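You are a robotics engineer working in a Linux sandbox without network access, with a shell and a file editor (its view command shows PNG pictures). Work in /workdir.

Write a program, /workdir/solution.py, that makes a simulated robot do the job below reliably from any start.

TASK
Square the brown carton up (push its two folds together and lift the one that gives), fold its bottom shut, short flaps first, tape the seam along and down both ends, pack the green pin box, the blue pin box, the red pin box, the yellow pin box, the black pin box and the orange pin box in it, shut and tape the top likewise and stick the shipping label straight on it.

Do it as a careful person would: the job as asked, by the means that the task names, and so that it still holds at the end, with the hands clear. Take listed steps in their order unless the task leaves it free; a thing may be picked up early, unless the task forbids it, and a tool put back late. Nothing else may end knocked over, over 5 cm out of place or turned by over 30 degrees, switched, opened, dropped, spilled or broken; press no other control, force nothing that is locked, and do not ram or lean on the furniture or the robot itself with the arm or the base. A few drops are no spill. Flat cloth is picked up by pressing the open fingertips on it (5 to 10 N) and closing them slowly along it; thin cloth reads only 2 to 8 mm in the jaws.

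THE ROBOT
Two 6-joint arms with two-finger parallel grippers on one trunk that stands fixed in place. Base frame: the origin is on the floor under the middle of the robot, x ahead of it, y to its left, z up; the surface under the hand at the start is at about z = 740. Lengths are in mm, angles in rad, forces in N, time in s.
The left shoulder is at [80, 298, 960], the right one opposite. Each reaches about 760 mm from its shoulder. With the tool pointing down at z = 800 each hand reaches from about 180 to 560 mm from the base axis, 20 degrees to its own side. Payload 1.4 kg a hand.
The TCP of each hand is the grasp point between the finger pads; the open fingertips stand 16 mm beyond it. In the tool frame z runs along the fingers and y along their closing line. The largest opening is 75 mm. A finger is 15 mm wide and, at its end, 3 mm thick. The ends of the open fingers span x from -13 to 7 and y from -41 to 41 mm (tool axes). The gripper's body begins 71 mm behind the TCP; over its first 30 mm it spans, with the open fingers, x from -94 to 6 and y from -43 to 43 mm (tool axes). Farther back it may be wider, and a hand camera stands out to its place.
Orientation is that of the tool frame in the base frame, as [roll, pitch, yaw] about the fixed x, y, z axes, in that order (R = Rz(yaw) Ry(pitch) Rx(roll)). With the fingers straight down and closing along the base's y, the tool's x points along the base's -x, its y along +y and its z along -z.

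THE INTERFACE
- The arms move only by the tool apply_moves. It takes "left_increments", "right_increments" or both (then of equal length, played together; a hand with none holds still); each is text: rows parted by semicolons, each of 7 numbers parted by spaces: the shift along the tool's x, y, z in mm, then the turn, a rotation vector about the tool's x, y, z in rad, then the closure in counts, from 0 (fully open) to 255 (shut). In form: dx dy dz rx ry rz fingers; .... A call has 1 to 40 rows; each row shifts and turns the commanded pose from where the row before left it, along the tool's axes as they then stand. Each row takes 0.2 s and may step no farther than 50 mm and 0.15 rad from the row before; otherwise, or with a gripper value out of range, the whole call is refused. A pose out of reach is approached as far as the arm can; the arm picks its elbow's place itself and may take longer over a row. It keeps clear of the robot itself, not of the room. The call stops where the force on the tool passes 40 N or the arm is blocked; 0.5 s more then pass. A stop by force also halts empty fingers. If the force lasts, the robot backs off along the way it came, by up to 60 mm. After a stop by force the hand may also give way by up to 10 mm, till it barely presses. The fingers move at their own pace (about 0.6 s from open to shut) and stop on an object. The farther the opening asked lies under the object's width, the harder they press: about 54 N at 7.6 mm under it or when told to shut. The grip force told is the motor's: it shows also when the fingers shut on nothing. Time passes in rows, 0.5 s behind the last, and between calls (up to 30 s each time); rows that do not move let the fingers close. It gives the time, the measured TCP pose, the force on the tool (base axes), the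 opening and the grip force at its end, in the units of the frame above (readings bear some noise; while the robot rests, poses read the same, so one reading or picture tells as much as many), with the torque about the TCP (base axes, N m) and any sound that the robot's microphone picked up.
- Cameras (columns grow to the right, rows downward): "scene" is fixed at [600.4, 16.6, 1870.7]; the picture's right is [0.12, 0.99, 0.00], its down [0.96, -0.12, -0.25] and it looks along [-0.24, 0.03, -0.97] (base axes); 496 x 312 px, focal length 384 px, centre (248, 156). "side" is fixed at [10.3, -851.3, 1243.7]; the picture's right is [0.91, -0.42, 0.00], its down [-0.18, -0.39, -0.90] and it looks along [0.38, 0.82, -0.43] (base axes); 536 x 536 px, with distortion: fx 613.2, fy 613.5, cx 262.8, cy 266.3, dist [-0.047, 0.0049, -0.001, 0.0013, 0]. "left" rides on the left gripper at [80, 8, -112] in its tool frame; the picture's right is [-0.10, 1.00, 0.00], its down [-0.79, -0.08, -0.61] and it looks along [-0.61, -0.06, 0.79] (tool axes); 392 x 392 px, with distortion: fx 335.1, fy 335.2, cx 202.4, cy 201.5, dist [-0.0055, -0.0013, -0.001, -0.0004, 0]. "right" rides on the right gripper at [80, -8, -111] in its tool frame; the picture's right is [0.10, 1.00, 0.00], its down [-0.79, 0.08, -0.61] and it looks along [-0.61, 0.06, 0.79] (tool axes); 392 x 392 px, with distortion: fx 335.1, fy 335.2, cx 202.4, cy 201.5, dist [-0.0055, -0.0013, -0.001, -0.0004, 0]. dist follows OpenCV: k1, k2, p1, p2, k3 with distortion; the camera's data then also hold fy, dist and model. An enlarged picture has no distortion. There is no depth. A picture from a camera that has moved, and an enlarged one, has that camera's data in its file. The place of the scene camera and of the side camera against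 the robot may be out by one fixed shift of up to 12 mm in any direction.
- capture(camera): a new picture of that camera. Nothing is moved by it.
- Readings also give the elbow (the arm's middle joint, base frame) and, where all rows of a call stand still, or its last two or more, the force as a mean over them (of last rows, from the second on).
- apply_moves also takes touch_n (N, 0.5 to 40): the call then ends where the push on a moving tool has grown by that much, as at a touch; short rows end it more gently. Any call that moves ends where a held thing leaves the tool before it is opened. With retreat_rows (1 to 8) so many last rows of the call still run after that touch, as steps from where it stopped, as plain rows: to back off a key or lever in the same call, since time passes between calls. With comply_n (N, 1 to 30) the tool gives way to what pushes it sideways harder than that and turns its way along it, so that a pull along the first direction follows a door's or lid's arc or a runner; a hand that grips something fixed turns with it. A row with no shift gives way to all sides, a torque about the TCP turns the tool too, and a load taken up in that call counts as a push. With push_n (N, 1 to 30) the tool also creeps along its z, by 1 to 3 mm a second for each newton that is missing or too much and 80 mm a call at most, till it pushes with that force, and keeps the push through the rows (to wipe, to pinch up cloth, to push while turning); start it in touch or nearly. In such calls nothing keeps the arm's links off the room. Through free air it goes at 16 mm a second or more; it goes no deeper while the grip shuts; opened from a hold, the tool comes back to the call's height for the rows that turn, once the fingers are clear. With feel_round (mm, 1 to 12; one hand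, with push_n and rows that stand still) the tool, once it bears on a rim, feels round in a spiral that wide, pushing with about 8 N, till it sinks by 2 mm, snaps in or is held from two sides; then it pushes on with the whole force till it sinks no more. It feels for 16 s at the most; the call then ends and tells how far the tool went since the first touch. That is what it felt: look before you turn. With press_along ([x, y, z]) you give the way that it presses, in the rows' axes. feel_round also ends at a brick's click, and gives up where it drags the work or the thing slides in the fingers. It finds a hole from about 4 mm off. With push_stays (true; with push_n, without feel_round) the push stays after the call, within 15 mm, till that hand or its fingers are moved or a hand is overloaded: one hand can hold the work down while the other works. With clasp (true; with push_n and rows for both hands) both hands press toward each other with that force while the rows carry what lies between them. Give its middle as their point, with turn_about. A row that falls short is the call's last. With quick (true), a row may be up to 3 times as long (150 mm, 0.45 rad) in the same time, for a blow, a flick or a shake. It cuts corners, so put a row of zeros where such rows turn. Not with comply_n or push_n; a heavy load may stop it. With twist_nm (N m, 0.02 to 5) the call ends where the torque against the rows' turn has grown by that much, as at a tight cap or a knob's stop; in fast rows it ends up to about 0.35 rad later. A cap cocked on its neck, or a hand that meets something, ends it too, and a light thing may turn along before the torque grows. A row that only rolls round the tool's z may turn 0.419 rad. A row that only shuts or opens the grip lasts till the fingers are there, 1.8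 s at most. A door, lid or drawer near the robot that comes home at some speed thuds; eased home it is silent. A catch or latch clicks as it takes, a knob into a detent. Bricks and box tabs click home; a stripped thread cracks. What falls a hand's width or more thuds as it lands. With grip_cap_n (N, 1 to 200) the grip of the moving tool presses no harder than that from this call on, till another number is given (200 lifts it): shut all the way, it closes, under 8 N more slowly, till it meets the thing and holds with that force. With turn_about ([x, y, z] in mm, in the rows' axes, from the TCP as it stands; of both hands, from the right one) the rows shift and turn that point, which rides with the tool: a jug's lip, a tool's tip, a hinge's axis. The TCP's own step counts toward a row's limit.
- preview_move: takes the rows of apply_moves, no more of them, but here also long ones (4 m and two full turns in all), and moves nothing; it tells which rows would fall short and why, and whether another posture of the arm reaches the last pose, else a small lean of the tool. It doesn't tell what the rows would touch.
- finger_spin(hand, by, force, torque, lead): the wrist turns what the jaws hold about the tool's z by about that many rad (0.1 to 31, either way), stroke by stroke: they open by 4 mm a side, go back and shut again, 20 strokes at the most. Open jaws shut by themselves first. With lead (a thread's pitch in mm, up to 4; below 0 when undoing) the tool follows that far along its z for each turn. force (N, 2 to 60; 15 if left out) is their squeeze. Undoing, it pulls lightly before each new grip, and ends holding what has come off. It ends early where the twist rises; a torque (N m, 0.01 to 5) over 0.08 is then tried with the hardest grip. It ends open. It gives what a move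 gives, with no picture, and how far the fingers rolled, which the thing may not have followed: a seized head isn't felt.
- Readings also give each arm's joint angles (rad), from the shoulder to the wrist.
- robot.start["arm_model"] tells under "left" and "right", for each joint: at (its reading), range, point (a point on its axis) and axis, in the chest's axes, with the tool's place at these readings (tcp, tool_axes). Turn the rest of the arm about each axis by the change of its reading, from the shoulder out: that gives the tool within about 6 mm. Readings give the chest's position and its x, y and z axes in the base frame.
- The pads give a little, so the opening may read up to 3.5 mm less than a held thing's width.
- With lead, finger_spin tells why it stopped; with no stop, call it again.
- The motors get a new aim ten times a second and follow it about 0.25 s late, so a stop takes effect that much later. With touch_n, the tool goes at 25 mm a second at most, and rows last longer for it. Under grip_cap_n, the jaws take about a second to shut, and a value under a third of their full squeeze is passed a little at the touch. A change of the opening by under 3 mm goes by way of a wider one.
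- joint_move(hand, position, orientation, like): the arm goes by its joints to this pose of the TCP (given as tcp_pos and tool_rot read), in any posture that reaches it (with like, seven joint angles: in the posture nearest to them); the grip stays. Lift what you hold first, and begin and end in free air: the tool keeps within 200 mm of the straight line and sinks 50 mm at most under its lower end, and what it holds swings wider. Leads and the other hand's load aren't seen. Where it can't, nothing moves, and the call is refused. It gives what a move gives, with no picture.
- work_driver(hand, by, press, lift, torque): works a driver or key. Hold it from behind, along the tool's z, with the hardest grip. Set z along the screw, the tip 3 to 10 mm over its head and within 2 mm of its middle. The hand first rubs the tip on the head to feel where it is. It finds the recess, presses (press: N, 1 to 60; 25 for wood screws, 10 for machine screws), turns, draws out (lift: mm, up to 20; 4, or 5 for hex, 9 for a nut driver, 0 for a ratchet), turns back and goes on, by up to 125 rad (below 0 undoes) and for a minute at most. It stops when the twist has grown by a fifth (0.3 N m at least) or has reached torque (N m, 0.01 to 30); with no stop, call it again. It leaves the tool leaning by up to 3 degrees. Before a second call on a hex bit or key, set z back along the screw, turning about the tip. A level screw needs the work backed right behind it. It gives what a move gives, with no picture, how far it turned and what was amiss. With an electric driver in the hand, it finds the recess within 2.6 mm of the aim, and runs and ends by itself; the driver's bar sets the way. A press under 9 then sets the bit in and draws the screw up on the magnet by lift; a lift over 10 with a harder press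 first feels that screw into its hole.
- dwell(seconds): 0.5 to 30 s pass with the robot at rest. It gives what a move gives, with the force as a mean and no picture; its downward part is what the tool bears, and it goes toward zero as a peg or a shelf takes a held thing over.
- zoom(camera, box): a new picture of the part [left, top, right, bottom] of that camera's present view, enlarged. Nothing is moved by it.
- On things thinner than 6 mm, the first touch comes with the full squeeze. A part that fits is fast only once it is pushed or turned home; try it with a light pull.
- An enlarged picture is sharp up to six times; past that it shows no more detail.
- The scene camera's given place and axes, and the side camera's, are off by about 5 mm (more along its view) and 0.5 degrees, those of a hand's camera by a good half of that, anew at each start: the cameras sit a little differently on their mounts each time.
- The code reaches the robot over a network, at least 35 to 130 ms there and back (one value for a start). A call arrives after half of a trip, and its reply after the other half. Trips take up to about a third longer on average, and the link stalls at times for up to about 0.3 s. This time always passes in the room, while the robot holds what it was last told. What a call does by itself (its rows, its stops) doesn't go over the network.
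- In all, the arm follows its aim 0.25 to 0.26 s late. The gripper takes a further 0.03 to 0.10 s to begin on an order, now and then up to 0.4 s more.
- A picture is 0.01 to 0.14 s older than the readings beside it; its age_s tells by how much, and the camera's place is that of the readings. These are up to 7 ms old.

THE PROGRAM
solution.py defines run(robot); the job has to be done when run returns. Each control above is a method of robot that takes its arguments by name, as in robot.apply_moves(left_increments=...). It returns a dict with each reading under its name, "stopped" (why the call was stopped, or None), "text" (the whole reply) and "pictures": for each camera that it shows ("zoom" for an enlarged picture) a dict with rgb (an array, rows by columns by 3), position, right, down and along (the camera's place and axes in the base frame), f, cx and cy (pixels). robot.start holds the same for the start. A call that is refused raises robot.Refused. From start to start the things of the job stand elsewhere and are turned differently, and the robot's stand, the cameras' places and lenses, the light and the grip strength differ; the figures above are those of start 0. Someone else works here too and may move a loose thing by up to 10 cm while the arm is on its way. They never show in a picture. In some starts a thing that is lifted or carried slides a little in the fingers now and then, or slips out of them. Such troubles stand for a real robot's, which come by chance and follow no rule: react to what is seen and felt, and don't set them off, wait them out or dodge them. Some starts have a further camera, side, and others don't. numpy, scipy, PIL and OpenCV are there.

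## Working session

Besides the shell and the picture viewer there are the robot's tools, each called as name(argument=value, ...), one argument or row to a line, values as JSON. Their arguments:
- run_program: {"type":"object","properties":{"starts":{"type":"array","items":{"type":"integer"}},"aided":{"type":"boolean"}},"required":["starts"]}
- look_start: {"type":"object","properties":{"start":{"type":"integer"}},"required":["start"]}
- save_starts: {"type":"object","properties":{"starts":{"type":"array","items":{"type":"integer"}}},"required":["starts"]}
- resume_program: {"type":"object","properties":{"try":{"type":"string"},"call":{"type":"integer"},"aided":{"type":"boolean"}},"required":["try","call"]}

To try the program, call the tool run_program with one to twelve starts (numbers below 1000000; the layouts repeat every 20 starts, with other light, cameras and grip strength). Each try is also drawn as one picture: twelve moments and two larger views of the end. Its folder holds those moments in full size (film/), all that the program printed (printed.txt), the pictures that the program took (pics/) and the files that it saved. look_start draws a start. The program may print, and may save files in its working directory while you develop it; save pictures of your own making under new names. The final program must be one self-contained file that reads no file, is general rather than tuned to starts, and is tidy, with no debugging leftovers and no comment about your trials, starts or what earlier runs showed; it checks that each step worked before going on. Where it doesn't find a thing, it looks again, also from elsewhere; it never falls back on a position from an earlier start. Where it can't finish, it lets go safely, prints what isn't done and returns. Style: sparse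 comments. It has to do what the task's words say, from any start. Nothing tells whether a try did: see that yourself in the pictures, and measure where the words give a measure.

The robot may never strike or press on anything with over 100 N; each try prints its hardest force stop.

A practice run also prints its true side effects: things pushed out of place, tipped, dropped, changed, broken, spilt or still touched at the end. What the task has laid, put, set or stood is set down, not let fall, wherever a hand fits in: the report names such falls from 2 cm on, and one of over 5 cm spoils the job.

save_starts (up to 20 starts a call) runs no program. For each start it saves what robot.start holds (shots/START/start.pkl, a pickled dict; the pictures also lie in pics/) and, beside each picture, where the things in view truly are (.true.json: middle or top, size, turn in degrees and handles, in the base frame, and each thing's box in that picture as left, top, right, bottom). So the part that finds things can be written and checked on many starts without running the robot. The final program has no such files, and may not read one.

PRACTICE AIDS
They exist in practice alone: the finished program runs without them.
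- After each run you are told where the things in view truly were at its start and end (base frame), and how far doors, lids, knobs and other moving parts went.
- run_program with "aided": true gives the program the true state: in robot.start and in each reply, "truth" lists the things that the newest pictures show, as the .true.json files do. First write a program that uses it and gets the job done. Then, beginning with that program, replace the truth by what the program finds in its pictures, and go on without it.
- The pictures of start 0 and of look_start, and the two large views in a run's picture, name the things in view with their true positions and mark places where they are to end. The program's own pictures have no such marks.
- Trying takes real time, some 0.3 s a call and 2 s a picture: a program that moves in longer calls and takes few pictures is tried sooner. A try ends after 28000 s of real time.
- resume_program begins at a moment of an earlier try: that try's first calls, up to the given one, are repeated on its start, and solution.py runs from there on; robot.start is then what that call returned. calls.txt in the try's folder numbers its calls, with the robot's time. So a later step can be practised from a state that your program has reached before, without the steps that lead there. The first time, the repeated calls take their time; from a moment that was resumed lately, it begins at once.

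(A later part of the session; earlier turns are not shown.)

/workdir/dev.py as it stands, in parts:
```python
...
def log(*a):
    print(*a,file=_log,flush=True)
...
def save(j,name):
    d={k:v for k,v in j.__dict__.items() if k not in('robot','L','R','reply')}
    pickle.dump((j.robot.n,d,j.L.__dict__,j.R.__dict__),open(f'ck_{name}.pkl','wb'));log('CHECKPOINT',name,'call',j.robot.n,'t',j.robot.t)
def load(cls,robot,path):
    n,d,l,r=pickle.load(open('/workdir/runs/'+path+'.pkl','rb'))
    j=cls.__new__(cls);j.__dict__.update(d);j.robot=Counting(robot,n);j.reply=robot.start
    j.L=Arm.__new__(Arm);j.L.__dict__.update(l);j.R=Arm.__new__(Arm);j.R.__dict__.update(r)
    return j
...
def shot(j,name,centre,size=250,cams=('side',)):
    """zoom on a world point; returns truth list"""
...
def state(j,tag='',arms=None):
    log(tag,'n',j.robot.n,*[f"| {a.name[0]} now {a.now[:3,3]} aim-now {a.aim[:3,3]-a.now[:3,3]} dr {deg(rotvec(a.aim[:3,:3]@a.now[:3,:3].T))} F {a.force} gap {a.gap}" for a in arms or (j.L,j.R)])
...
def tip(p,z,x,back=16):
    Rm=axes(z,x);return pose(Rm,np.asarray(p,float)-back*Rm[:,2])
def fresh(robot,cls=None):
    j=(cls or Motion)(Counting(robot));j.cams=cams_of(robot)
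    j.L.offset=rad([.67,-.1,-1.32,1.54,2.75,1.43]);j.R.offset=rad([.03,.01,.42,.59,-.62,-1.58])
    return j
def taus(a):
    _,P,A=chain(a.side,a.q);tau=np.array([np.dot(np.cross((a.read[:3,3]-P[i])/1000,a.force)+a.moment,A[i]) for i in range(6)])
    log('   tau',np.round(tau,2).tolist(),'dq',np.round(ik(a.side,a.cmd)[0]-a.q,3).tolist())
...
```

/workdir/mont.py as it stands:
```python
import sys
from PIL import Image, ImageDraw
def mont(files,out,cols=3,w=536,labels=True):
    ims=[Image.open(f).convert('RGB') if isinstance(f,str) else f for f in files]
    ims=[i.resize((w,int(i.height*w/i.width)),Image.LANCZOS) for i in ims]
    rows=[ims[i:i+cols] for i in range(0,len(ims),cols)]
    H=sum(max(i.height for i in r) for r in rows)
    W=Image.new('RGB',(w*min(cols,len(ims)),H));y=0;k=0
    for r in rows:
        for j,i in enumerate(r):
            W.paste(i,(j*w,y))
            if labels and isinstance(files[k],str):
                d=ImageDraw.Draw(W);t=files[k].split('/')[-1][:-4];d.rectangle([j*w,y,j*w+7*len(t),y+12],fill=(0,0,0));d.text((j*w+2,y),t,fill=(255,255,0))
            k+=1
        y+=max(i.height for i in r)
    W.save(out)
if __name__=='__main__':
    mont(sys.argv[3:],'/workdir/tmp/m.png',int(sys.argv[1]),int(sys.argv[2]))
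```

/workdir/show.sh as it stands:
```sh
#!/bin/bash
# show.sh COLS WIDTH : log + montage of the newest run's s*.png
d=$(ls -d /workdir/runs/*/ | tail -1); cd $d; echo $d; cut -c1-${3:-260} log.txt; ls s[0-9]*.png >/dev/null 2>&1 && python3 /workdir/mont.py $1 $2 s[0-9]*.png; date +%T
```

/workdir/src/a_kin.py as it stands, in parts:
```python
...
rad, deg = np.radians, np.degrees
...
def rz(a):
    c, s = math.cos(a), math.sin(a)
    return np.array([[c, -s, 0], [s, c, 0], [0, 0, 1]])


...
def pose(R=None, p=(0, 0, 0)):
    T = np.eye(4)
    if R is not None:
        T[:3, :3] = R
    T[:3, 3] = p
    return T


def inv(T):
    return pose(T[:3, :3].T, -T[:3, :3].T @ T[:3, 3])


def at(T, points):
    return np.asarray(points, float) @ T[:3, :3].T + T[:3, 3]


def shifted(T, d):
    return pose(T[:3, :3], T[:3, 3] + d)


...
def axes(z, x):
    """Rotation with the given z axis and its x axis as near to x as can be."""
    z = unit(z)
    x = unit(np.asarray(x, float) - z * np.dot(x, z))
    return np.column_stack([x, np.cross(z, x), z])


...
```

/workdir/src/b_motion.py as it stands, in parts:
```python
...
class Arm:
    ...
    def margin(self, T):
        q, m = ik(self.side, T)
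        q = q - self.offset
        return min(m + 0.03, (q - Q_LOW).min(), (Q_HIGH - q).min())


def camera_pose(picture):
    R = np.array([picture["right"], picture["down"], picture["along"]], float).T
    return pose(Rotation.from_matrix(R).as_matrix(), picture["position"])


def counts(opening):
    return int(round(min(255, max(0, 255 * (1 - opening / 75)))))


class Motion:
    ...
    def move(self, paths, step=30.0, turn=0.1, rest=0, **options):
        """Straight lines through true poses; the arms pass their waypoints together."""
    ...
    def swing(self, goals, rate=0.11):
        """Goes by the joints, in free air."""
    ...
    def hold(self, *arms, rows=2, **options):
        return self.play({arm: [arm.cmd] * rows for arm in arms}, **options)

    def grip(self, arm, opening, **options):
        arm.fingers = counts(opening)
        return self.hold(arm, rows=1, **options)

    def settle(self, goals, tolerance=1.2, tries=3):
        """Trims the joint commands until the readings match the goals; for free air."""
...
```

run_program(
  starts=[0],
  aided=true,
)

```text
start 0: the program ran to its end; ended at 14 s after 6 calls; force stops 0; side effects: none; picture: runs/016_start0/film.png
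truly, at the start (base frame, mm): brown carton middle [435.0, 86.0, 742.0], turned -84.0 degrees; pin box middle [315.0, 317.0, 755.0], turned -93.0 degrees; brown carton inside top [393.0, 82.0, 823.0], turned -84.0 degrees; pin box middle [355.0, 459.0, 755.0], turned -163.0 degrees; pin box middle [396.0, 262.0, 755.0], turned -49.0 degrees; pin box middle [507.0, 438.0, 755.0], turned -114.0 degrees; pin box middle [525.0, 305.0, 755.0], turned -119.0 degrees; pin box middle [601.0, 437.0, 755.0], turned -71.0 degrees; shipping label middle [326.0, -472.0, 815.0], turned -85.0 degrees; brown carton front bottom flap middle [347.0, 78.0, 742.0], turned to 0.0 degrees (shut 90.0, open 0.0); brown carton left bottom flap middle [347.0, 108.0, 748.0], turned to 0.0 degrees (shut 90.0, open 0.0); brown carton back bottom flap middle [362.0, -81.0, 751.0], turned to 0.0 degrees (shut 90.0, open 0.0); brown carton right bottom flap middle [369.0, -111.0, 745.0], turned to -0.0 degrees (shut 90.0, open 0.0); brown carton left wall middle [432.0, 116.0, 748.0], turned to 2.0 degrees (shut 90.0, open 0.0); brown carton back wall middle [451.0, -73.0, 751.0], turned to 178.0 degrees (shut 90.0, open 0.0); brown carton right wall middle [454.0, -103.0, 745.0], turned to 2.0 degrees (shut 90.0, open 0.0)
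truly, at the end (base frame, mm): brown carton middle [435.0, 86.0, 742.0], turned -84.0 degrees; pin box middle [315.0, 317.0, 755.0], turned -93.0 degrees; brown carton inside top [393.0, 82.0, 823.0], turned -84.0 degrees; pin box middle [355.0, 459.0, 755.0], turned -163.0 degrees; pin box middle [396.0, 262.0, 755.0], turned -49.0 degrees; pin box middle [507.0, 438.0, 755.0], turned -114.0 degrees; pin box middle [525.0, 305.0, 755.0], turned -119.0 degrees; pin box middle [601.0, 437.0, 755.0], turned -71.0 degrees; shipping label middle [326.0, -472.0, 815.0], turned -85.0 degrees; red tape gun middle [457.0, -279.0, 769.0], turned -5.0 degrees; brown carton right wall middle [454.0, -103.0, 745.0], turned to 2.0 degrees (shut 90.0, open 0.0); brown carton back top flap middle [539.0, -64.0, 751.0], turned to 0.0 degrees (shut 90.0, open 0.0); brown carton back wall middle [451.0, -73.0, 751.0], turned to 178.0 degrees (shut 90.0, open 0.0); brown carton right bottom flap middle [369.0, -111.0, 745.0], turned to -0.0 degrees (shut 90.0, open 0.0); label feeder middle [352.0, -469.0, 777.0], turned -85.0 degrees; brown carton back bottom flap middle [362.0, -81.0, 751.0], turned to 0.0 degrees (shut 90.0, open 0.0)
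truly, parts that move: brown carton front bottom flap turns from 90 (shut) to 0 (open) degrees: 0 at the start, 0 to 0 on the way, 0 at the end; brown carton left bottom flap turns from 90 (shut) to 0 (open) degrees: 0 at the start, 0 to 0 on the way, 0 at the end; brown carton back bottom flap turns from 90 (shut) to 0 (open) degrees: 0 at the start, 0 to 0 on the way, 0 at the end; brown carton right bottom flap turns from 90 (shut) to 0 (open) degrees: -0 at the start, -0 to -0 on the way, -0 at the end; brown carton left wall turns from 90 (shut) to 0 (open) degrees: 2 at the start, 2 to 2 on the way, 2 at the end; brown carton back wall turns from 90 (shut) to 0 (open) degrees: 178 at the start, 178 to 178 on the way, 178 at the end; brown carton right wall turns from 90 (shut) to 0 (open) degrees: 2 at the start, 2 to 2 on the way, 2 at the end; brown carton left top flap turns from 90 (shut) to 0 (open) degrees: 0 at the start, 0 to 0 on the way, 0 at the end
```

```bash
cd /workdir && d=$(ls -d runs/*/ | tail -1); cat $d/log.txt; cat > t_g.py <<EOF
import pickle,numpy as np,cv2
exec(open('src/a_kin.py').read());exec(open('src/b_motion.py').read())
out=pickle.load(open('$d/g.pkl','rb'));G=pose(rz(rad(-5)),[457,-279,769]);k=2.4
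def rect(p,h):
    C=p.get('true',camera_pose(p));c,r=np.meshgrid(np.arange(int(360*k)),np.arange(int(170*k)))
    P=at(inv(C)@G,np.stack([c/k-180,85-r/k,h+0*c],-1))
    im=cv2.remap(p['rgb'],(p['f']*P[...,0]/P[...,2]+p['cx']).astype('f4'),(p['f']*P[...,1]/P[...,2]+p['cy']).astype('f4'),cv2.INTER_CUBIC)[...,::-1].copy()
    for a in range(-160,161,20):
        for b in range(-80,81,20): cv2.circle(im,(int((a+180)*k),int((85-b)*k)),2 if a%100 or b else 4,(255,0,0) if a and b else (0,255,255),-1)
    return im
ims=[rect(out[0],26),rect(out[0],-27),rect(out[1],26),rect(out[2],16)]
rest=[cv2.resize(p['rgb'][...,::-1],(432,432)) for p in out[1:]];rest+=[rest[0]*0]*(4-len(rest))
cv2.imwrite('tmp/m.png',np.vstack([np.hstack(ims[:2]),np.hstack(ims[2:]),np.hstack(rest)]))
EOF
python3 t_g.py
```

```text
[{'name': 'label feeder', 'centre': [352.0, -469.0, 777.0], 'size': [120.0, 118.0, 75.0], 'yaw': -85.0, 'tilt': 0, 'foot_top_z': [740.0, 815.0]}, {'name': 'red tape gun', 'centre': [457.0, -279.0, 769.0], 'size': [307.0, 125.0, 58.0], 'yaw': -5.0, 'tilt': 0, 'foot_top_z': [740.0, 798.0], 'handles': [[362.0, -288.0, 769.0]]}]
(100, -30, 190) None
(-20, 0, 260) 0.5284439894176702
(90, 120, 150) 0.3614275424128468
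(-90, 110, 150) None
```

View /workdir/tmp/m.png

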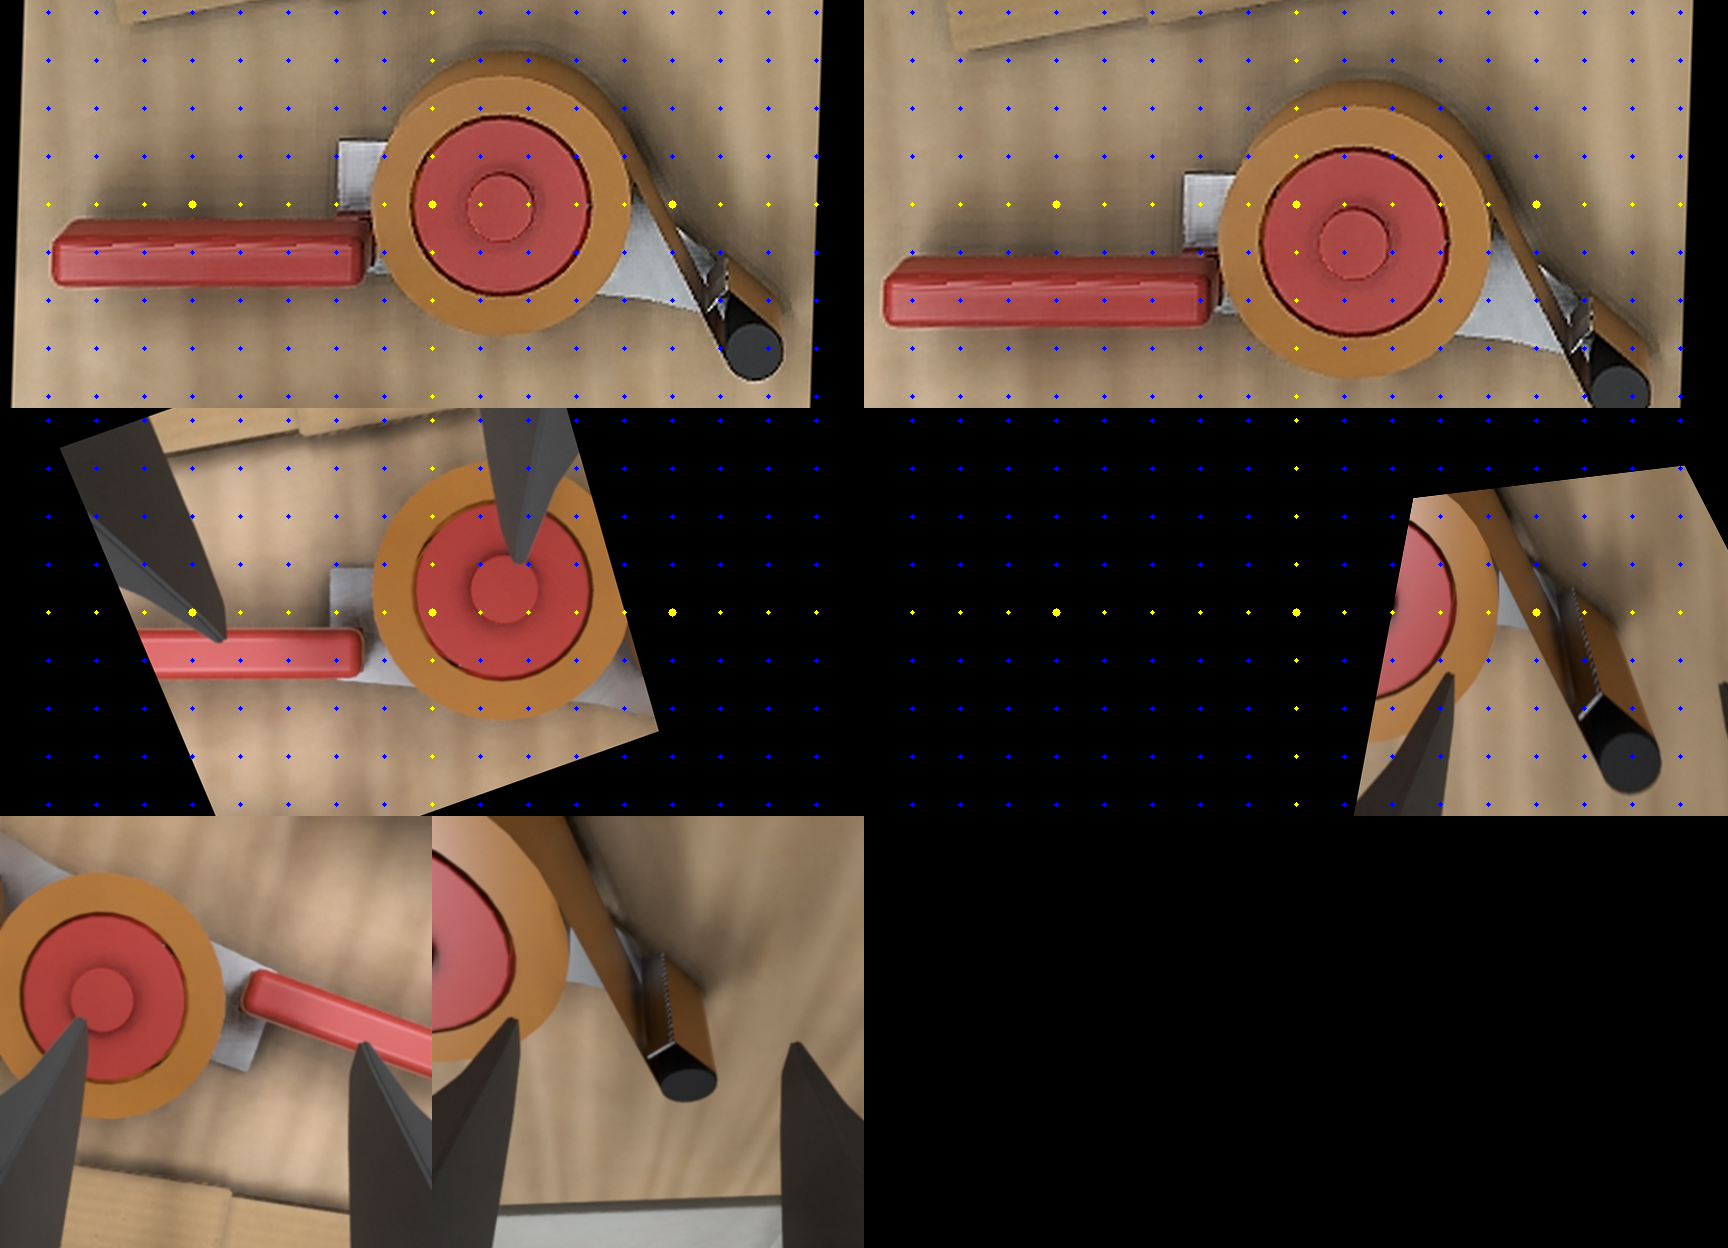

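```bash
cd /workdir
cat >> dev.py <<'EOF'
def gun_at(p,t,lam):
    """gun frame with origin at the roller's middle"""
    a=-(Z*np.cos(lam)+t*np.sin(lam));b=-t*np.cos(lam)+Z*np.sin(lam)
    return pose(np.column_stack([a,b,np.cross(a,b)]),p)
def gtruth(T): return [(t['centre'],t['yaw'],t['tilt']) for t in T or [] if 'gun' in t['name']]
def names(T): return [t['name'] for t in T or [] if 'carton' not in t['name'] and 'pin' not in t['name']]
EOF
cat > solution.py <<'EOF'
exec(open('/workdir/dev.py').read())
def run(robot):
    j=fresh(robot);L,R=j.L,j.R
    G=pose(rz(rad(-5)),[457,-279,769])@pose(None,[141.5,-50.5,0])
    ph=rad(40);H=pose(axes([np.sin(ph),0,-np.cos(ph)],-X),[-195,33.3,-2]);j.H=H
    T=G@H;R.fingers=counts(52);L.fingers=255
    lp=lambda z:tip([420,90,z],[.2,-.2,-1],-X)
    j.swing({R:shifted(T,Z*130),L:lp(800)});j.move({R:shifted(T,Z*45),L:lp(735)});j.settle({R:shifted(T,Z*45)});j.move({R:T},step=15);j.settle({R:T})
    j.grip(R,0);j.hold(R);state(j,'grip');shot(j,'grip',G[:3,3]-X*120,170)
    R.loads['w']=(Z*3.5,at(inv(H),[-120,45,0]))
    j.move({R:shifted(T,Z*120)},step=20,rest=3);state(j,'up',[R]);taus(R);log(gtruth(shot(j,'up',G[:3,3]-X*120+Z*100,200)),at(R.now@inv(H),[-141.5,50.5,0]))
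    t=vec(np.cos(rad(205)),np.sin(rad(205)),0);p0=vec(500,-70,751+12);j.t_=t;j.p0=p0
    g=lambda s,h,lam=30:gun_at(p0+t*s+Z*h,t,rad(lam))@H
    log([round(R.margin(g(s,h)),2) for s,h in[(0,100),(0,0),(150,0)]],deg(ik(1,g(0,0))[0]))
    j.move({R:[shifted(T,Z*200),g(0,100),g(0,30)]});j.settle({R:g(0,30)});taus(R)
    rol=lambda:at(R.now@inv(H),[0,0,0])
    log(gtruth(shot(j,'over',p0+Z*110,200)),at(R.now@inv(H),[-141.5,50.5,0]));save(j,'over')
    def look(n,size=90): 
        T=shot(j,n,rol(),size);log(n,rol(),R.force,R.moment*10,names(T),gtruth(T),at(R.now@inv(H),[-141.5,50.5,0]))
    j.move({R:g(0,-12)},step=6,rest=3);look('down')
    j.move({R:g(50,-12)},step=6,rest=3);look('s50')
    j.move({R:g(100,-12)},step=6,rest=3);look('s100');save(j,'s100')
    j.move({R:g(130,40)},step=6,rest=3);look('lift')
    j.move({R:g(130,40,-10)},step=6,rest=3);look('tilt')
    j.move({R:g(150,70,-10)},step=6,rest=3);look('away',130)
EOF
```

```text
(no output)
```

run_program(
  starts=[0],
  aided=true,
)

```text
start 0: the program ran to its end; ended at 42 s after 29 calls; force stops 0; side effects: pk carton left is still touched; pk gun is still touched; picture: runs/017_start0/film.png
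truly, at the start (base frame, mm): brown carton middle [435.0, 86.0, 742.0], turned -84.0 degrees; pin box middle [315.0, 317.0, 755.0], turned -93.0 degrees; brown carton inside top [393.0, 82.0, 823.0], turned -84.0 degrees; pin box middle [355.0, 459.0, 755.0], turned -163.0 degrees; pin box middle [396.0, 262.0, 755.0], turned -49.0 degrees; pin box middle [507.0, 438.0, 755.0], turned -114.0 degrees; pin box middle [525.0, 305.0, 755.0], turned -119.0 degrees; pin box middle [601.0, 437.0, 755.0], turned -71.0 degrees; shipping label middle [326.0, -472.0, 815.0], turned -85.0 degrees; brown carton front bottom flap middle [347.0, 78.0, 742.0], turned to 0.0 degrees (shut 90.0, open 0.0); brown carton left bottom flap middle [347.0, 108.0, 748.0], turned to 0.0 degrees (shut 90.0, open 0.0); brown carton back bottom flap middle [362.0, -81.0, 751.0], turned to 0.0 degrees (shut 90.0, open 0.0); brown carton right bottom flap middle [369.0, -111.0, 745.0], turned to -0.0 degrees (shut 90.0, open 0.0); brown carton left wall middle [432.0, 116.0, 748.0], turned to 2.0 degrees (shut 90.0, open 0.0); brown carton back wall middle [451.0, -73.0, 751.0], turned to 178.0 degrees (shut 90.0, open 0.0); brown carton right wall middle [454.0, -103.0, 745.0], turned to 2.0 degrees (shut 90.0, open 0.0)
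truly, at the end (base frame, mm): brown carton middle [436.0, 85.0, 742.0], turned -84.0 degrees; pin box middle [315.0, 317.0, 755.0], turned -93.0 degrees; brown carton inside top [394.0, 81.0, 823.0], turned -84.0 degrees; pin box middle [355.0, 459.0, 755.0], turned -163.0 degrees; pin box middle [396.0, 262.0, 755.0], turned -49.0 degrees; pin box middle [507.0, 438.0, 755.0], turned -114.0 degrees; pin box middle [525.0, 305.0, 755.0], turned -119.0 degrees; pin box middle [601.0, 437.0, 755.0], turned -71.0 degrees; shipping label middle [326.0, -472.0, 815.0], turned -85.0 degrees; brown carton left wall middle [433.0, 115.0, 748.0], turned to 2.0 degrees (shut 90.0, open 0.0); brown carton left bottom flap middle [348.0, 107.0, 748.0], turned to 0.0 degrees (shut 90.0, open 0.0); red tape gun middle [516.0, -81.0, 940.0], turned 2.0 degrees; brown carton front bottom flap middle [347.0, 76.0, 742.0], turned to 0.1 degrees (shut 90.0, open 0.0); brown carton left top flap middle [517.0, 124.0, 748.0], turned to 0.0 degrees (shut 90.0, open 0.0); brown carton front top flap middle [524.0, 94.0, 742.0], turned to 0.0 degrees (shut 90.0, open 0.0); brown carton back wall middle [451.0, -74.0, 751.0], turned to 178.0 degrees (shut 90.0, open 0.0)
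truly, parts that move: brown carton front bottom flap turns from 90 (shut) to 0 (open) degrees: 0 at the start, 0 to 0.1 on the way, 0.1 at the end; brown carton left bottom flap turns from 90 (shut) to 0 (open) degrees: 0 at the start, 0 to 0 on the way, 0 at the end; brown carton back bottom flap turns from 90 (shut) to 0 (open) degrees: 0 at the start, 0 to 0 on the way, 0 at the end; brown carton right bottom flap turns from 90 (shut) to 0 (open) degrees: -0 at the start, -0 to -0 on the way, -0 at the end; brown carton left wall turns from 90 (shut) to 0 (open) degrees: 2 at the start, 2 to 2 on the way, 2 at the end; brown carton back wall turns from 90 (shut) to 0 (open) degrees: 178 at the start, 178 to 178 on the way, 178 at the end; brown carton right wall turns from 90 (shut) to 0 (open) degrees: 2 at the start, 2 to 2 on the way, 2 at the end; brown carton left top flap turns from 90 (shut) to 0 (open) degrees: 0 at the start, 0 to 0 on the way, 0 at the end
```

```bash
cd /workdir && ./show.sh 3 560
```

```text
/workdir/runs/017_start0/
grip n 9 | l now [420.8  93.8 771.7] aim-now [ -3.8  -0.8 -21.3] dr [ 0.1  0.7 -0. ] F [-1.6  2.3  9.9] gap 0.3 | r now [ 401.6 -292.3  766.7] aim-now [0.6 0.9 0.3] dr [-0.   0.1  0.1] F [-0.8 -0.1  1.6] gap 21.6
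up n 11 | r now [ 394.2 -292.5  873.7] aim-now [ 8.   1.  13.3] dr [ 0.2 -1.7 -0.1] F [-0.2  0.  -5.1] gap 21.6
   tau [0.01, 1.93, 2.04, 0.93, -0.02, -0.07] dq [-0.005, -0.021, -0.039, -0.071, -0.001, 0.005]
[([447.0, -280.0, 873.0], -5.0, 2)] [ 449.  -279.9  874. ]
[np.float64(0.34), np.float64(0.57), np.float64(0.57)] [ 6.4 34.4 90.8 48.6 34.1 60.5]
   tau [0.19, 1.78, 1.4, 0.31, 0.75, 0.03] dq [0.004, -0.023, -0.023, -0.013, -0.087, -0.014]
[([475.0, -81.0, 942.0], 26.0, 90)] [474.6 -81.1 938.8]
CHECKPOINT over call 17 t 20.4
down [505.6 -68.5 760.6] [-0.5  0.1 -2.7] [-1.2  1.9  0. ] ['red tape gun'] [([479.0, -81.0, 912.0], 25.0, 90)] [478.3 -80.5 907.9]
s50 [462.4 -77.6 760.5] [ 1.9 -0.  -2.7] [-0.7  0.4  0. ] ['red tape gun'] [([433.0, -93.0, 911.0], 29.0, 91)] [434.1 -95.2 907. ]
s100 [ 417.3 -100.3  759.9] [ 1.5  0.2 -3.1] [-0.3  0.6 -0.1] ['red tape gun'] [([389.0, -115.0, 911.0], 28.0, 91)] [ 389.4 -117.2  906.6]
CHECKPOINT s100 call 23 t 29.7
lift [ 379.  -114.3  804.1] [ 0.1 -0.1 -4.7] [-0.6  2.3  0.1] ['red tape gun'] [([356.0, -129.0, 956.0], 29.0, 92)] [ 356.2 -130.9  951.6]
tilt [519.5 -98.8 773.5] [-3.3 -0.4 -4.7] [-0.5  1.4  0. ] ['red tape gun'] [([532.0, -78.0, 925.0], 3.0, 85)] [530.5 -78.5 921.9]
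away [ 504.6 -106.2  789.7] [ 3.1  0.4 -3.5] [-0.6  1.8 -0.2] ['red tape gun'] [([516.0, -81.0, 940.0], 2.0, 85)] [515.9 -84.9 938. ]
16:56:54
```

View /workdir/tmp/m.png

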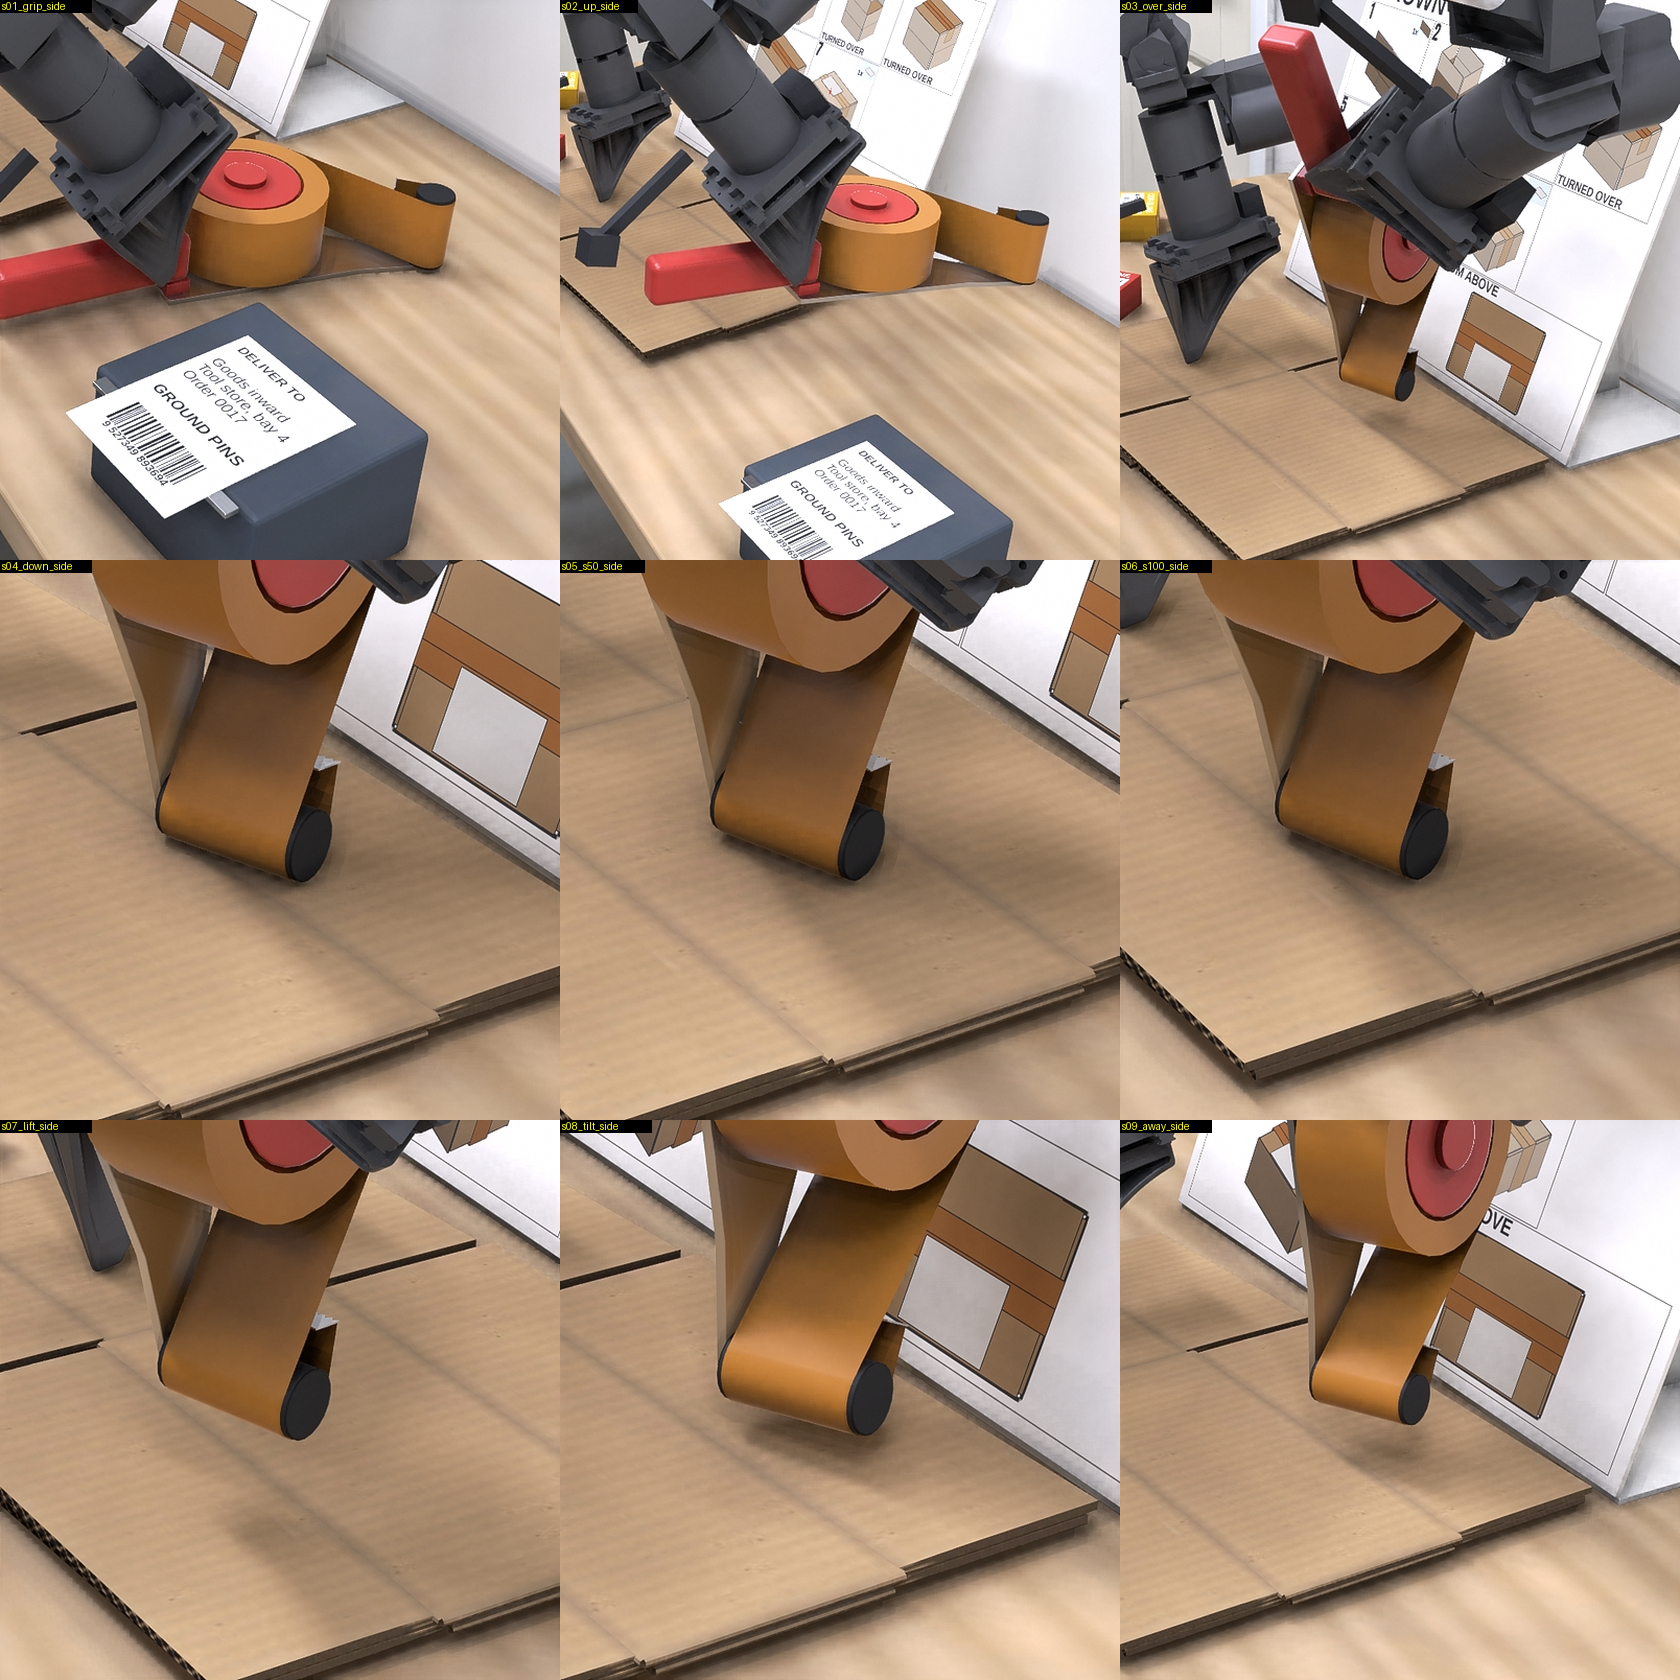

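```bash
cd /workdir && cat > solution.py <<'EOF'
exec(open('/workdir/dev.py').read())
def run(robot):
    j=load(Motion,robot,'017_start0/ck_over');L,R=j.L,j.R;H=j.H;t=j.t_;p0=j.p0
    g=lambda s,h,lam=30:gun_at(p0+t*s+Z*h,t,rad(lam))@H
    rol=lambda:at(R.now@inv(H),[0,0,0]);rp=at(inv(H),[0,0,0])
    def look(n,size=90): 
        T=shot(j,n,rol(),size);log(n,rol(),R.force,R.moment*10,names(T),gtruth(T),at(R.now@inv(H),[-141.5,50.5,0]))
    R.bias*=0;R.loads['w']=(Z*4.8,at(inv(H),[-125,45,0]))
    j.move({R:g(0,15)});j.settle({R:g(0,15)});log(deg(R.bias))
    j.move({R:g(0,-4)},step=6)
    R.loads['p']=(-Z*8,rp)
    j.move({R:g(0,-4)},rest=6);look('down')
    j.move({R:g(50,-4)},step=6,rest=3);look('s50')
    j.move({R:g(100,-4)},step=6,rest=3);look('s100');save(j,'s100')
    R.loads.pop('p')
    j.move({R:g(130,40)},step=6,rest=3);look('lift')
    j.move({R:g(130,60,10)},step=6,rest=3);look('tilt')
    j.move({R:g(160,90,10)},step=6,rest=3);look('away',130)
EOF
```

```text
(no output)
```

resume_program(
  try="017_start0",
  call=17,
  aided=true,
)

```text
start 0: the program ran to its end; ended at 42 s after 15 calls; force stops 0; side effects: pk carton left is still touched; pk gun is still touched; picture: runs/018_start0/film.png
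truly, at the start (base frame, mm): brown carton middle [435.0, 86.0, 742.0], turned -84.0 degrees; pin box middle [315.0, 317.0, 755.0], turned -93.0 degrees; brown carton inside top [393.0, 82.0, 823.0], turned -84.0 degrees; pin box middle [355.0, 459.0, 755.0], turned -163.0 degrees; pin box middle [396.0, 262.0, 755.0], turned -49.0 degrees; pin box middle [507.0, 438.0, 755.0], turned -114.0 degrees; pin box middle [525.0, 305.0, 755.0], turned -119.0 degrees; pin box middle [601.0, 437.0, 755.0], turned -71.0 degrees; shipping label middle [326.0, -472.0, 815.0], turned -85.0 degrees; brown carton front bottom flap middle [347.0, 78.0, 742.0], turned to 0.0 degrees (shut 90.0, open 0.0); brown carton left bottom flap middle [347.0, 108.0, 748.0], turned to 0.0 degrees (shut 90.0, open 0.0); brown carton back bottom flap middle [362.0, -81.0, 751.0], turned to 0.0 degrees (shut 90.0, open 0.0); brown carton right bottom flap middle [369.0, -111.0, 745.0], turned to -0.0 degrees (shut 90.0, open 0.0); brown carton left wall middle [432.0, 116.0, 748.0], turned to 2.0 degrees (shut 90.0, open 0.0); brown carton back wall middle [451.0, -73.0, 751.0], turned to 178.0 degrees (shut 90.0, open 0.0); brown carton right wall middle [454.0, -103.0, 745.0], turned to 2.0 degrees (shut 90.0, open 0.0)
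truly, at the end (base frame, mm): brown carton middle [436.0, 85.0, 742.0], turned -84.0 degrees; pin box middle [315.0, 317.0, 755.0], turned -93.0 degrees; brown carton inside top [394.0, 81.0, 823.0], turned -84.0 degrees; pin box middle [355.0, 459.0, 755.0], turned -163.0 degrees; pin box middle [396.0, 262.0, 755.0], turned -49.0 degrees; pin box middle [507.0, 438.0, 755.0], turned -114.0 degrees; pin box middle [525.0, 305.0, 755.0], turned -119.0 degrees; pin box middle [601.0, 437.0, 755.0], turned -71.0 degrees; shipping label middle [326.0, -472.0, 815.0], turned -85.0 degrees; brown carton left wall middle [433.0, 115.0, 748.0], turned to 2.0 degrees (shut 90.0, open 0.0); brown carton left bottom flap middle [348.0, 107.0, 748.0], turned to 0.0 degrees (shut 90.0, open 0.0); red tape gun middle [387.0, -121.0, 996.0], turned 30.0 degrees; brown carton front bottom flap middle [347.0, 77.0, 742.0], turned to 0.1 degrees (shut 90.0, open 0.0); brown carton left top flap middle [517.0, 124.0, 748.0], turned to 0.0 degrees (shut 90.0, open 0.0); brown carton front top flap middle [524.0, 94.0, 742.0], turned to 0.1 degrees (shut 90.0, open 0.0); brown carton back wall middle [451.0, -74.0, 751.0], turned to 178.0 degrees (shut 90.0, open 0.0)
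truly, parts that move: brown carton front bottom flap turns from 90 (shut) to 0 (open) degrees: 0 at the start, 0 to 0.1 on the way, 0.1 at the end; brown carton left bottom flap turns from 90 (shut) to 0 (open) degrees: 0 at the start, 0 to 0 on the way, 0 at the end; brown carton back bottom flap turns from 90 (shut) to 0 (open) degrees: 0 at the start, 0 to 0 on the way, 0 at the end; brown carton right bottom flap turns from 90 (shut) to 0 (open) degrees: -0 at the start, -0 to -0 on the way, -0 at the end; brown carton left wall turns from 90 (shut) to 0 (open) degrees: 2 at the start, 2 to 2 on the way, 2 at the end; brown carton back wall turns from 90 (shut) to 0 (open) degrees: 178 at the start, 178 to 178 on the way, 178 at the end; brown carton right wall turns from 90 (shut) to 0 (open) degrees: 2 at the start, 2 to 2 on the way, 2 at the end; brown carton left top flap turns from 90 (shut) to 0 (open) degrees: 0 at the start, 0 to 0 on the way, 0 at the end
```

```bash
cd /workdir && ./show.sh 3 500
```

```text
/workdir/runs/018_start0/
[-0.   0.6  1.  -0.7 -0.1 -0. ]
down [499.  -68.8 756.7] [ 0.8 -0.9  5.2] [-0.2 -3.6 -0.4] ['red tape gun'] [([475.0, -80.0, 912.0], 26.0, 90)] [474.4 -81.  904.4]
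s50 [464.5 -84.  756.8] [1.9 0.2 3.2] [ 2.1 -4.5  0.1] ['red tape gun'] [([436.0, -95.0, 910.0], 27.0, 90)] [435.1 -98.1 903.5]
s100 [ 418.5 -107.5  756.5] [1.9 0.5 3.4] [ 1.6 -5.3  0.1] ['red tape gun'] [([390.0, -118.0, 910.0], 26.0, 90)] [ 389.5 -121.4  903.3]
CHECKPOINT s100 call 26 t 31.9
lift [ 373.7 -121.8  793.7] [ 0.1  0.  -4.5] [-1.   2.2  0. ] ['red tape gun'] [([354.0, -132.0, 947.0], 27.0, 91)] [ 354.1 -134.3  942.1]
tilt [ 379.  -121.1  821.5] [-2.   0.1 -4.7] [ 0.   1.2 -0.3] ['red tape gun'] [([406.0, -112.0, 974.0], 30.0, 91)] [ 402.8 -113.1  969.6]
away [ 363.1 -130.9  843.7] [ 1.5  0.2 -3.9] [-0.3  1.1 -0.1] ['red tape gun'] [([387.0, -121.0, 996.0], 30.0, 91)] [ 385.2 -123.4  992.1]
16:59:36
```

View /workdir/tmp/m.png

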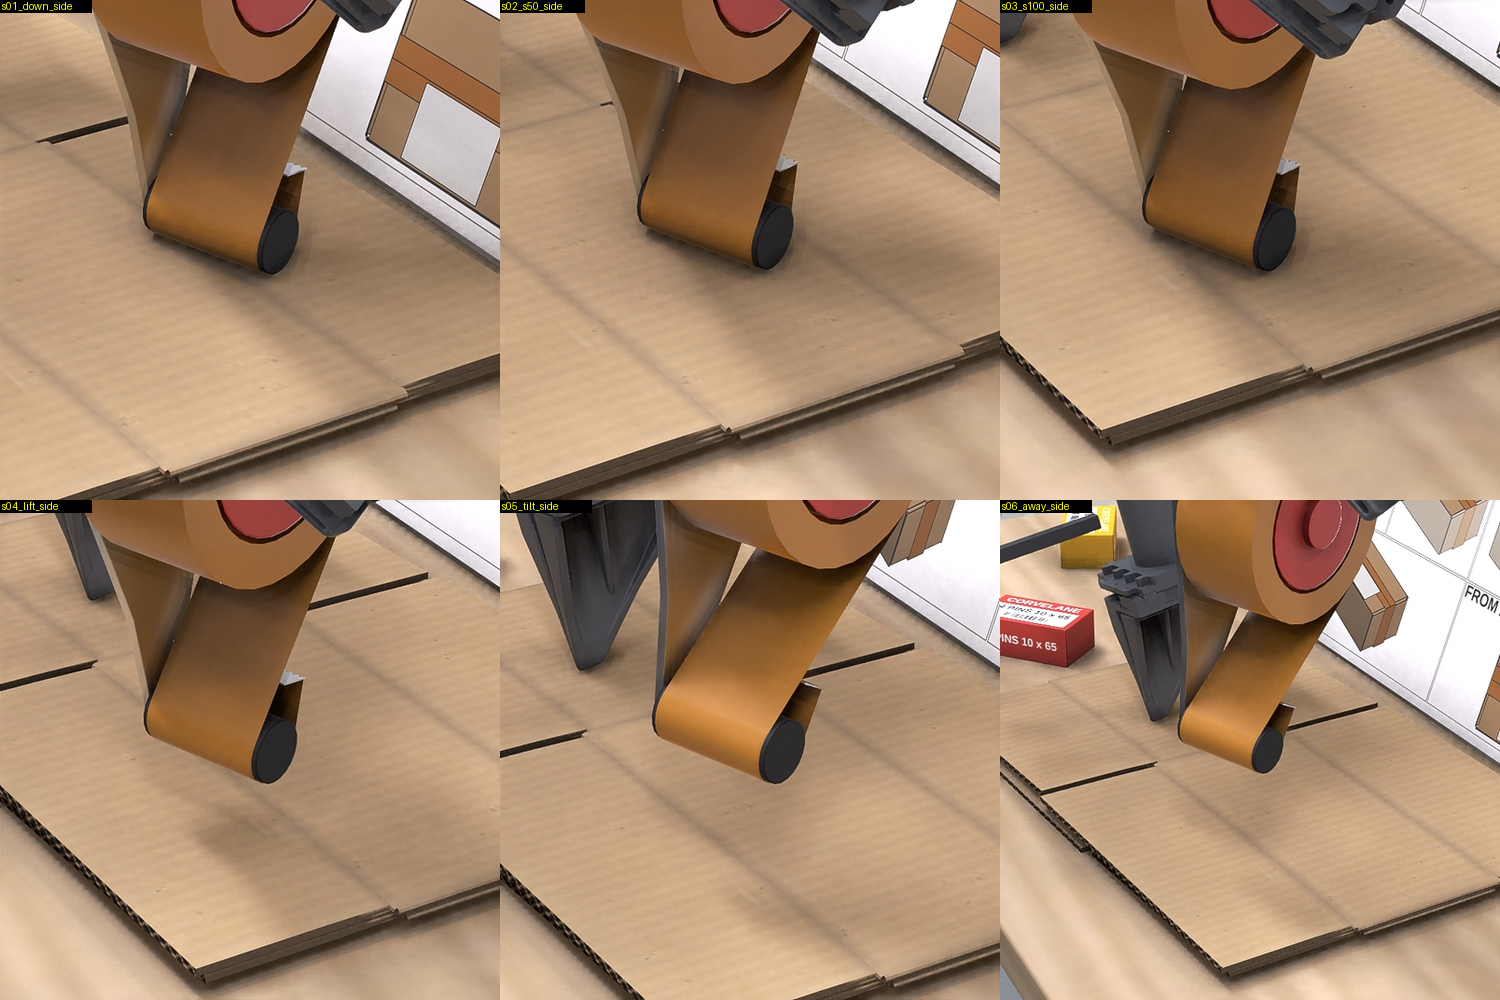

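```bash
cd /workdir && cat > solution.py <<'EOF'
exec(open('/workdir/dev.py').read())
def run(robot):
    j=load(Motion,robot,'017_start0/ck_over');L,R=j.L,j.R;H=j.H
    F=pose(rz(rad(6)),[436,85,740]);u,v=F[:3,0],F[:3,1];t=-u;p0=at(F,[20,30,9+12])
    g=lambda s,h,lam=30:gun_at(p0+t*s+Z*h,t,rad(lam))@H
    rol=lambda:at(R.now@inv(H),[0,0,0]);rp=at(inv(H),[0,0,0])
    def look(n,size=90): 
        T=shot(j,n,rol(),size);log(n,rol(),R.force,R.moment*10,names(T),gtruth(T),at(R.now@inv(H),[-141.5,50.5,0]))
    log([round(R.margin(g(0,0,l)),2) for l in range(0,81,10)])
    lp=lambda z:tip(at(F,[-10,100,z]),[0.1,-.6,-1],-u)
    j.move({L:[shifted(L.aim,Z*50),lp(40),lp(-8)]})
    R.bias*=0;R.loads['w']=(Z*4.8,at(inv(H),[-125,45,0]))
    j.move({R:g(0,15)});j.settle({R:g(0,15)});log(deg(R.bias));save(j,'over')
    for lam,f in[(30,8),(65,8),(30,18)]:
        j.move({R:g(0,15,lam)});j.settle({R:g(0,15,lam)})
        j.move({R:g(0,-4,lam)},step=6)
        R.loads['p']=(-Z*f,rp)
        j.move({R:g(0,-4,lam)},rest=10)
        j.move({R:g(45,-4,lam)},step=6,rest=3);look('s50')
        j.move({R:g(90,-4,lam)},step=6,rest=3)
        R.loads.pop('p')
        j.move({R:g(100,20,lam)},step=6,rest=3);look('lift')
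EOF
```

```text
(no output)
```

resume_program(
  try="017_start0",
  call=17,
  aided=true,
)

```text
start 0: the program ran to its end; ended at 78 s after 38 calls; force stops 0; side effects: pk gun is still touched; picture: runs/019_start0/film.png
truly, at the start (base frame, mm): brown carton middle [435.0, 86.0, 742.0], turned -84.0 degrees; pin box middle [315.0, 317.0, 755.0], turned -93.0 degrees; brown carton inside top [393.0, 82.0, 823.0], turned -84.0 degrees; pin box middle [355.0, 459.0, 755.0], turned -163.0 degrees; pin box middle [396.0, 262.0, 755.0], turned -49.0 degrees; pin box middle [507.0, 438.0, 755.0], turned -114.0 degrees; pin box middle [525.0, 305.0, 755.0], turned -119.0 degrees; pin box middle [601.0, 437.0, 755.0], turned -71.0 degrees; shipping label middle [326.0, -472.0, 815.0], turned -85.0 degrees; brown carton front bottom flap middle [347.0, 78.0, 742.0], turned to 0.0 degrees (shut 90.0, open 0.0); brown carton left bottom flap middle [347.0, 108.0, 748.0], turned to 0.0 degrees (shut 90.0, open 0.0); brown carton back bottom flap middle [362.0, -81.0, 751.0], turned to 0.0 degrees (shut 90.0, open 0.0); brown carton right bottom flap middle [369.0, -111.0, 745.0], turned to -0.0 degrees (shut 90.0, open 0.0); brown carton left wall middle [432.0, 116.0, 748.0], turned to 2.0 degrees (shut 90.0, open 0.0); brown carton back wall middle [451.0, -73.0, 751.0], turned to 178.0 degrees (shut 90.0, open 0.0); brown carton right wall middle [454.0, -103.0, 745.0], turned to 2.0 degrees (shut 90.0, open 0.0)
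truly, at the end (base frame, mm): brown carton middle [436.0, 83.0, 742.0], turned -84.0 degrees; pin box middle [315.0, 317.0, 755.0], turned -93.0 degrees; brown carton inside top [394.0, 79.0, 823.0], turned -84.0 degrees; pin box middle [355.0, 459.0, 755.0], turned -163.0 degrees; pin box middle [396.0, 262.0, 755.0], turned -49.0 degrees; pin box middle [507.0, 438.0, 755.0], turned -114.0 degrees; pin box middle [525.0, 305.0, 755.0], turned -119.0 degrees; pin box middle [601.0, 437.0, 755.0], turned -71.0 degrees; shipping label middle [326.0, -472.0, 815.0], turned -85.0 degrees; red tape gun middle [244.0, 85.0, 920.0], turned 15.0 degrees; brown carton left wall middle [433.0, 113.0, 748.0], turned to 2.0 degrees (shut 90.0, open 0.0); brown carton left bottom flap middle [349.0, 105.0, 748.0], turned to 0.0 degrees (shut 90.0, open 0.0); brown carton left top flap middle [518.0, 122.0, 748.0], turned to 0.0 degrees (shut 90.0, open 0.0); brown carton front bottom flap middle [348.0, 75.0, 742.0], turned to 0.1 degrees (shut 90.0, open 0.0); brown carton front top flap middle [524.0, 92.0, 742.0], turned to 0.1 degrees (shut 90.0, open 0.0); brown carton back wall middle [452.0, -76.0, 751.0], turned to 178.0 degrees (shut 90.0, open 0.0)
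truly, parts that move: brown carton front bottom flap turns from 90 (shut) to 0 (open) degrees: 0 at the start, 0 to 0.1 on the way, 0.1 at the end; brown carton left bottom flap turns from 90 (shut) to 0 (open) degrees: 0 at the start, 0 to 0 on the way, 0 at the end; brown carton back bottom flap turns from 90 (shut) to 0 (open) degrees: 0 at the start, 0 to 0 on the way, 0 at the end; brown carton right bottom flap turns from 90 (shut) to 0 (open) degrees: -0 at the start, -0 to -0 on the way, -0 at the end; brown carton left wall turns from 90 (shut) to 0 (open) degrees: 2 at the start, 2 to 2 on the way, 2 at the end; brown carton back wall turns from 90 (shut) to 0 (open) degrees: 178 at the start, 178 to 178 on the way, 178 at the end; brown carton right wall turns from 90 (shut) to 0 (open) degrees: 2 at the start, 2 to 2 on the way, 2 at the end; brown carton left top flap turns from 90 (shut) to 0 (open) degrees: 0 at the start, 0 to 0 on the way, 0 at the end
```

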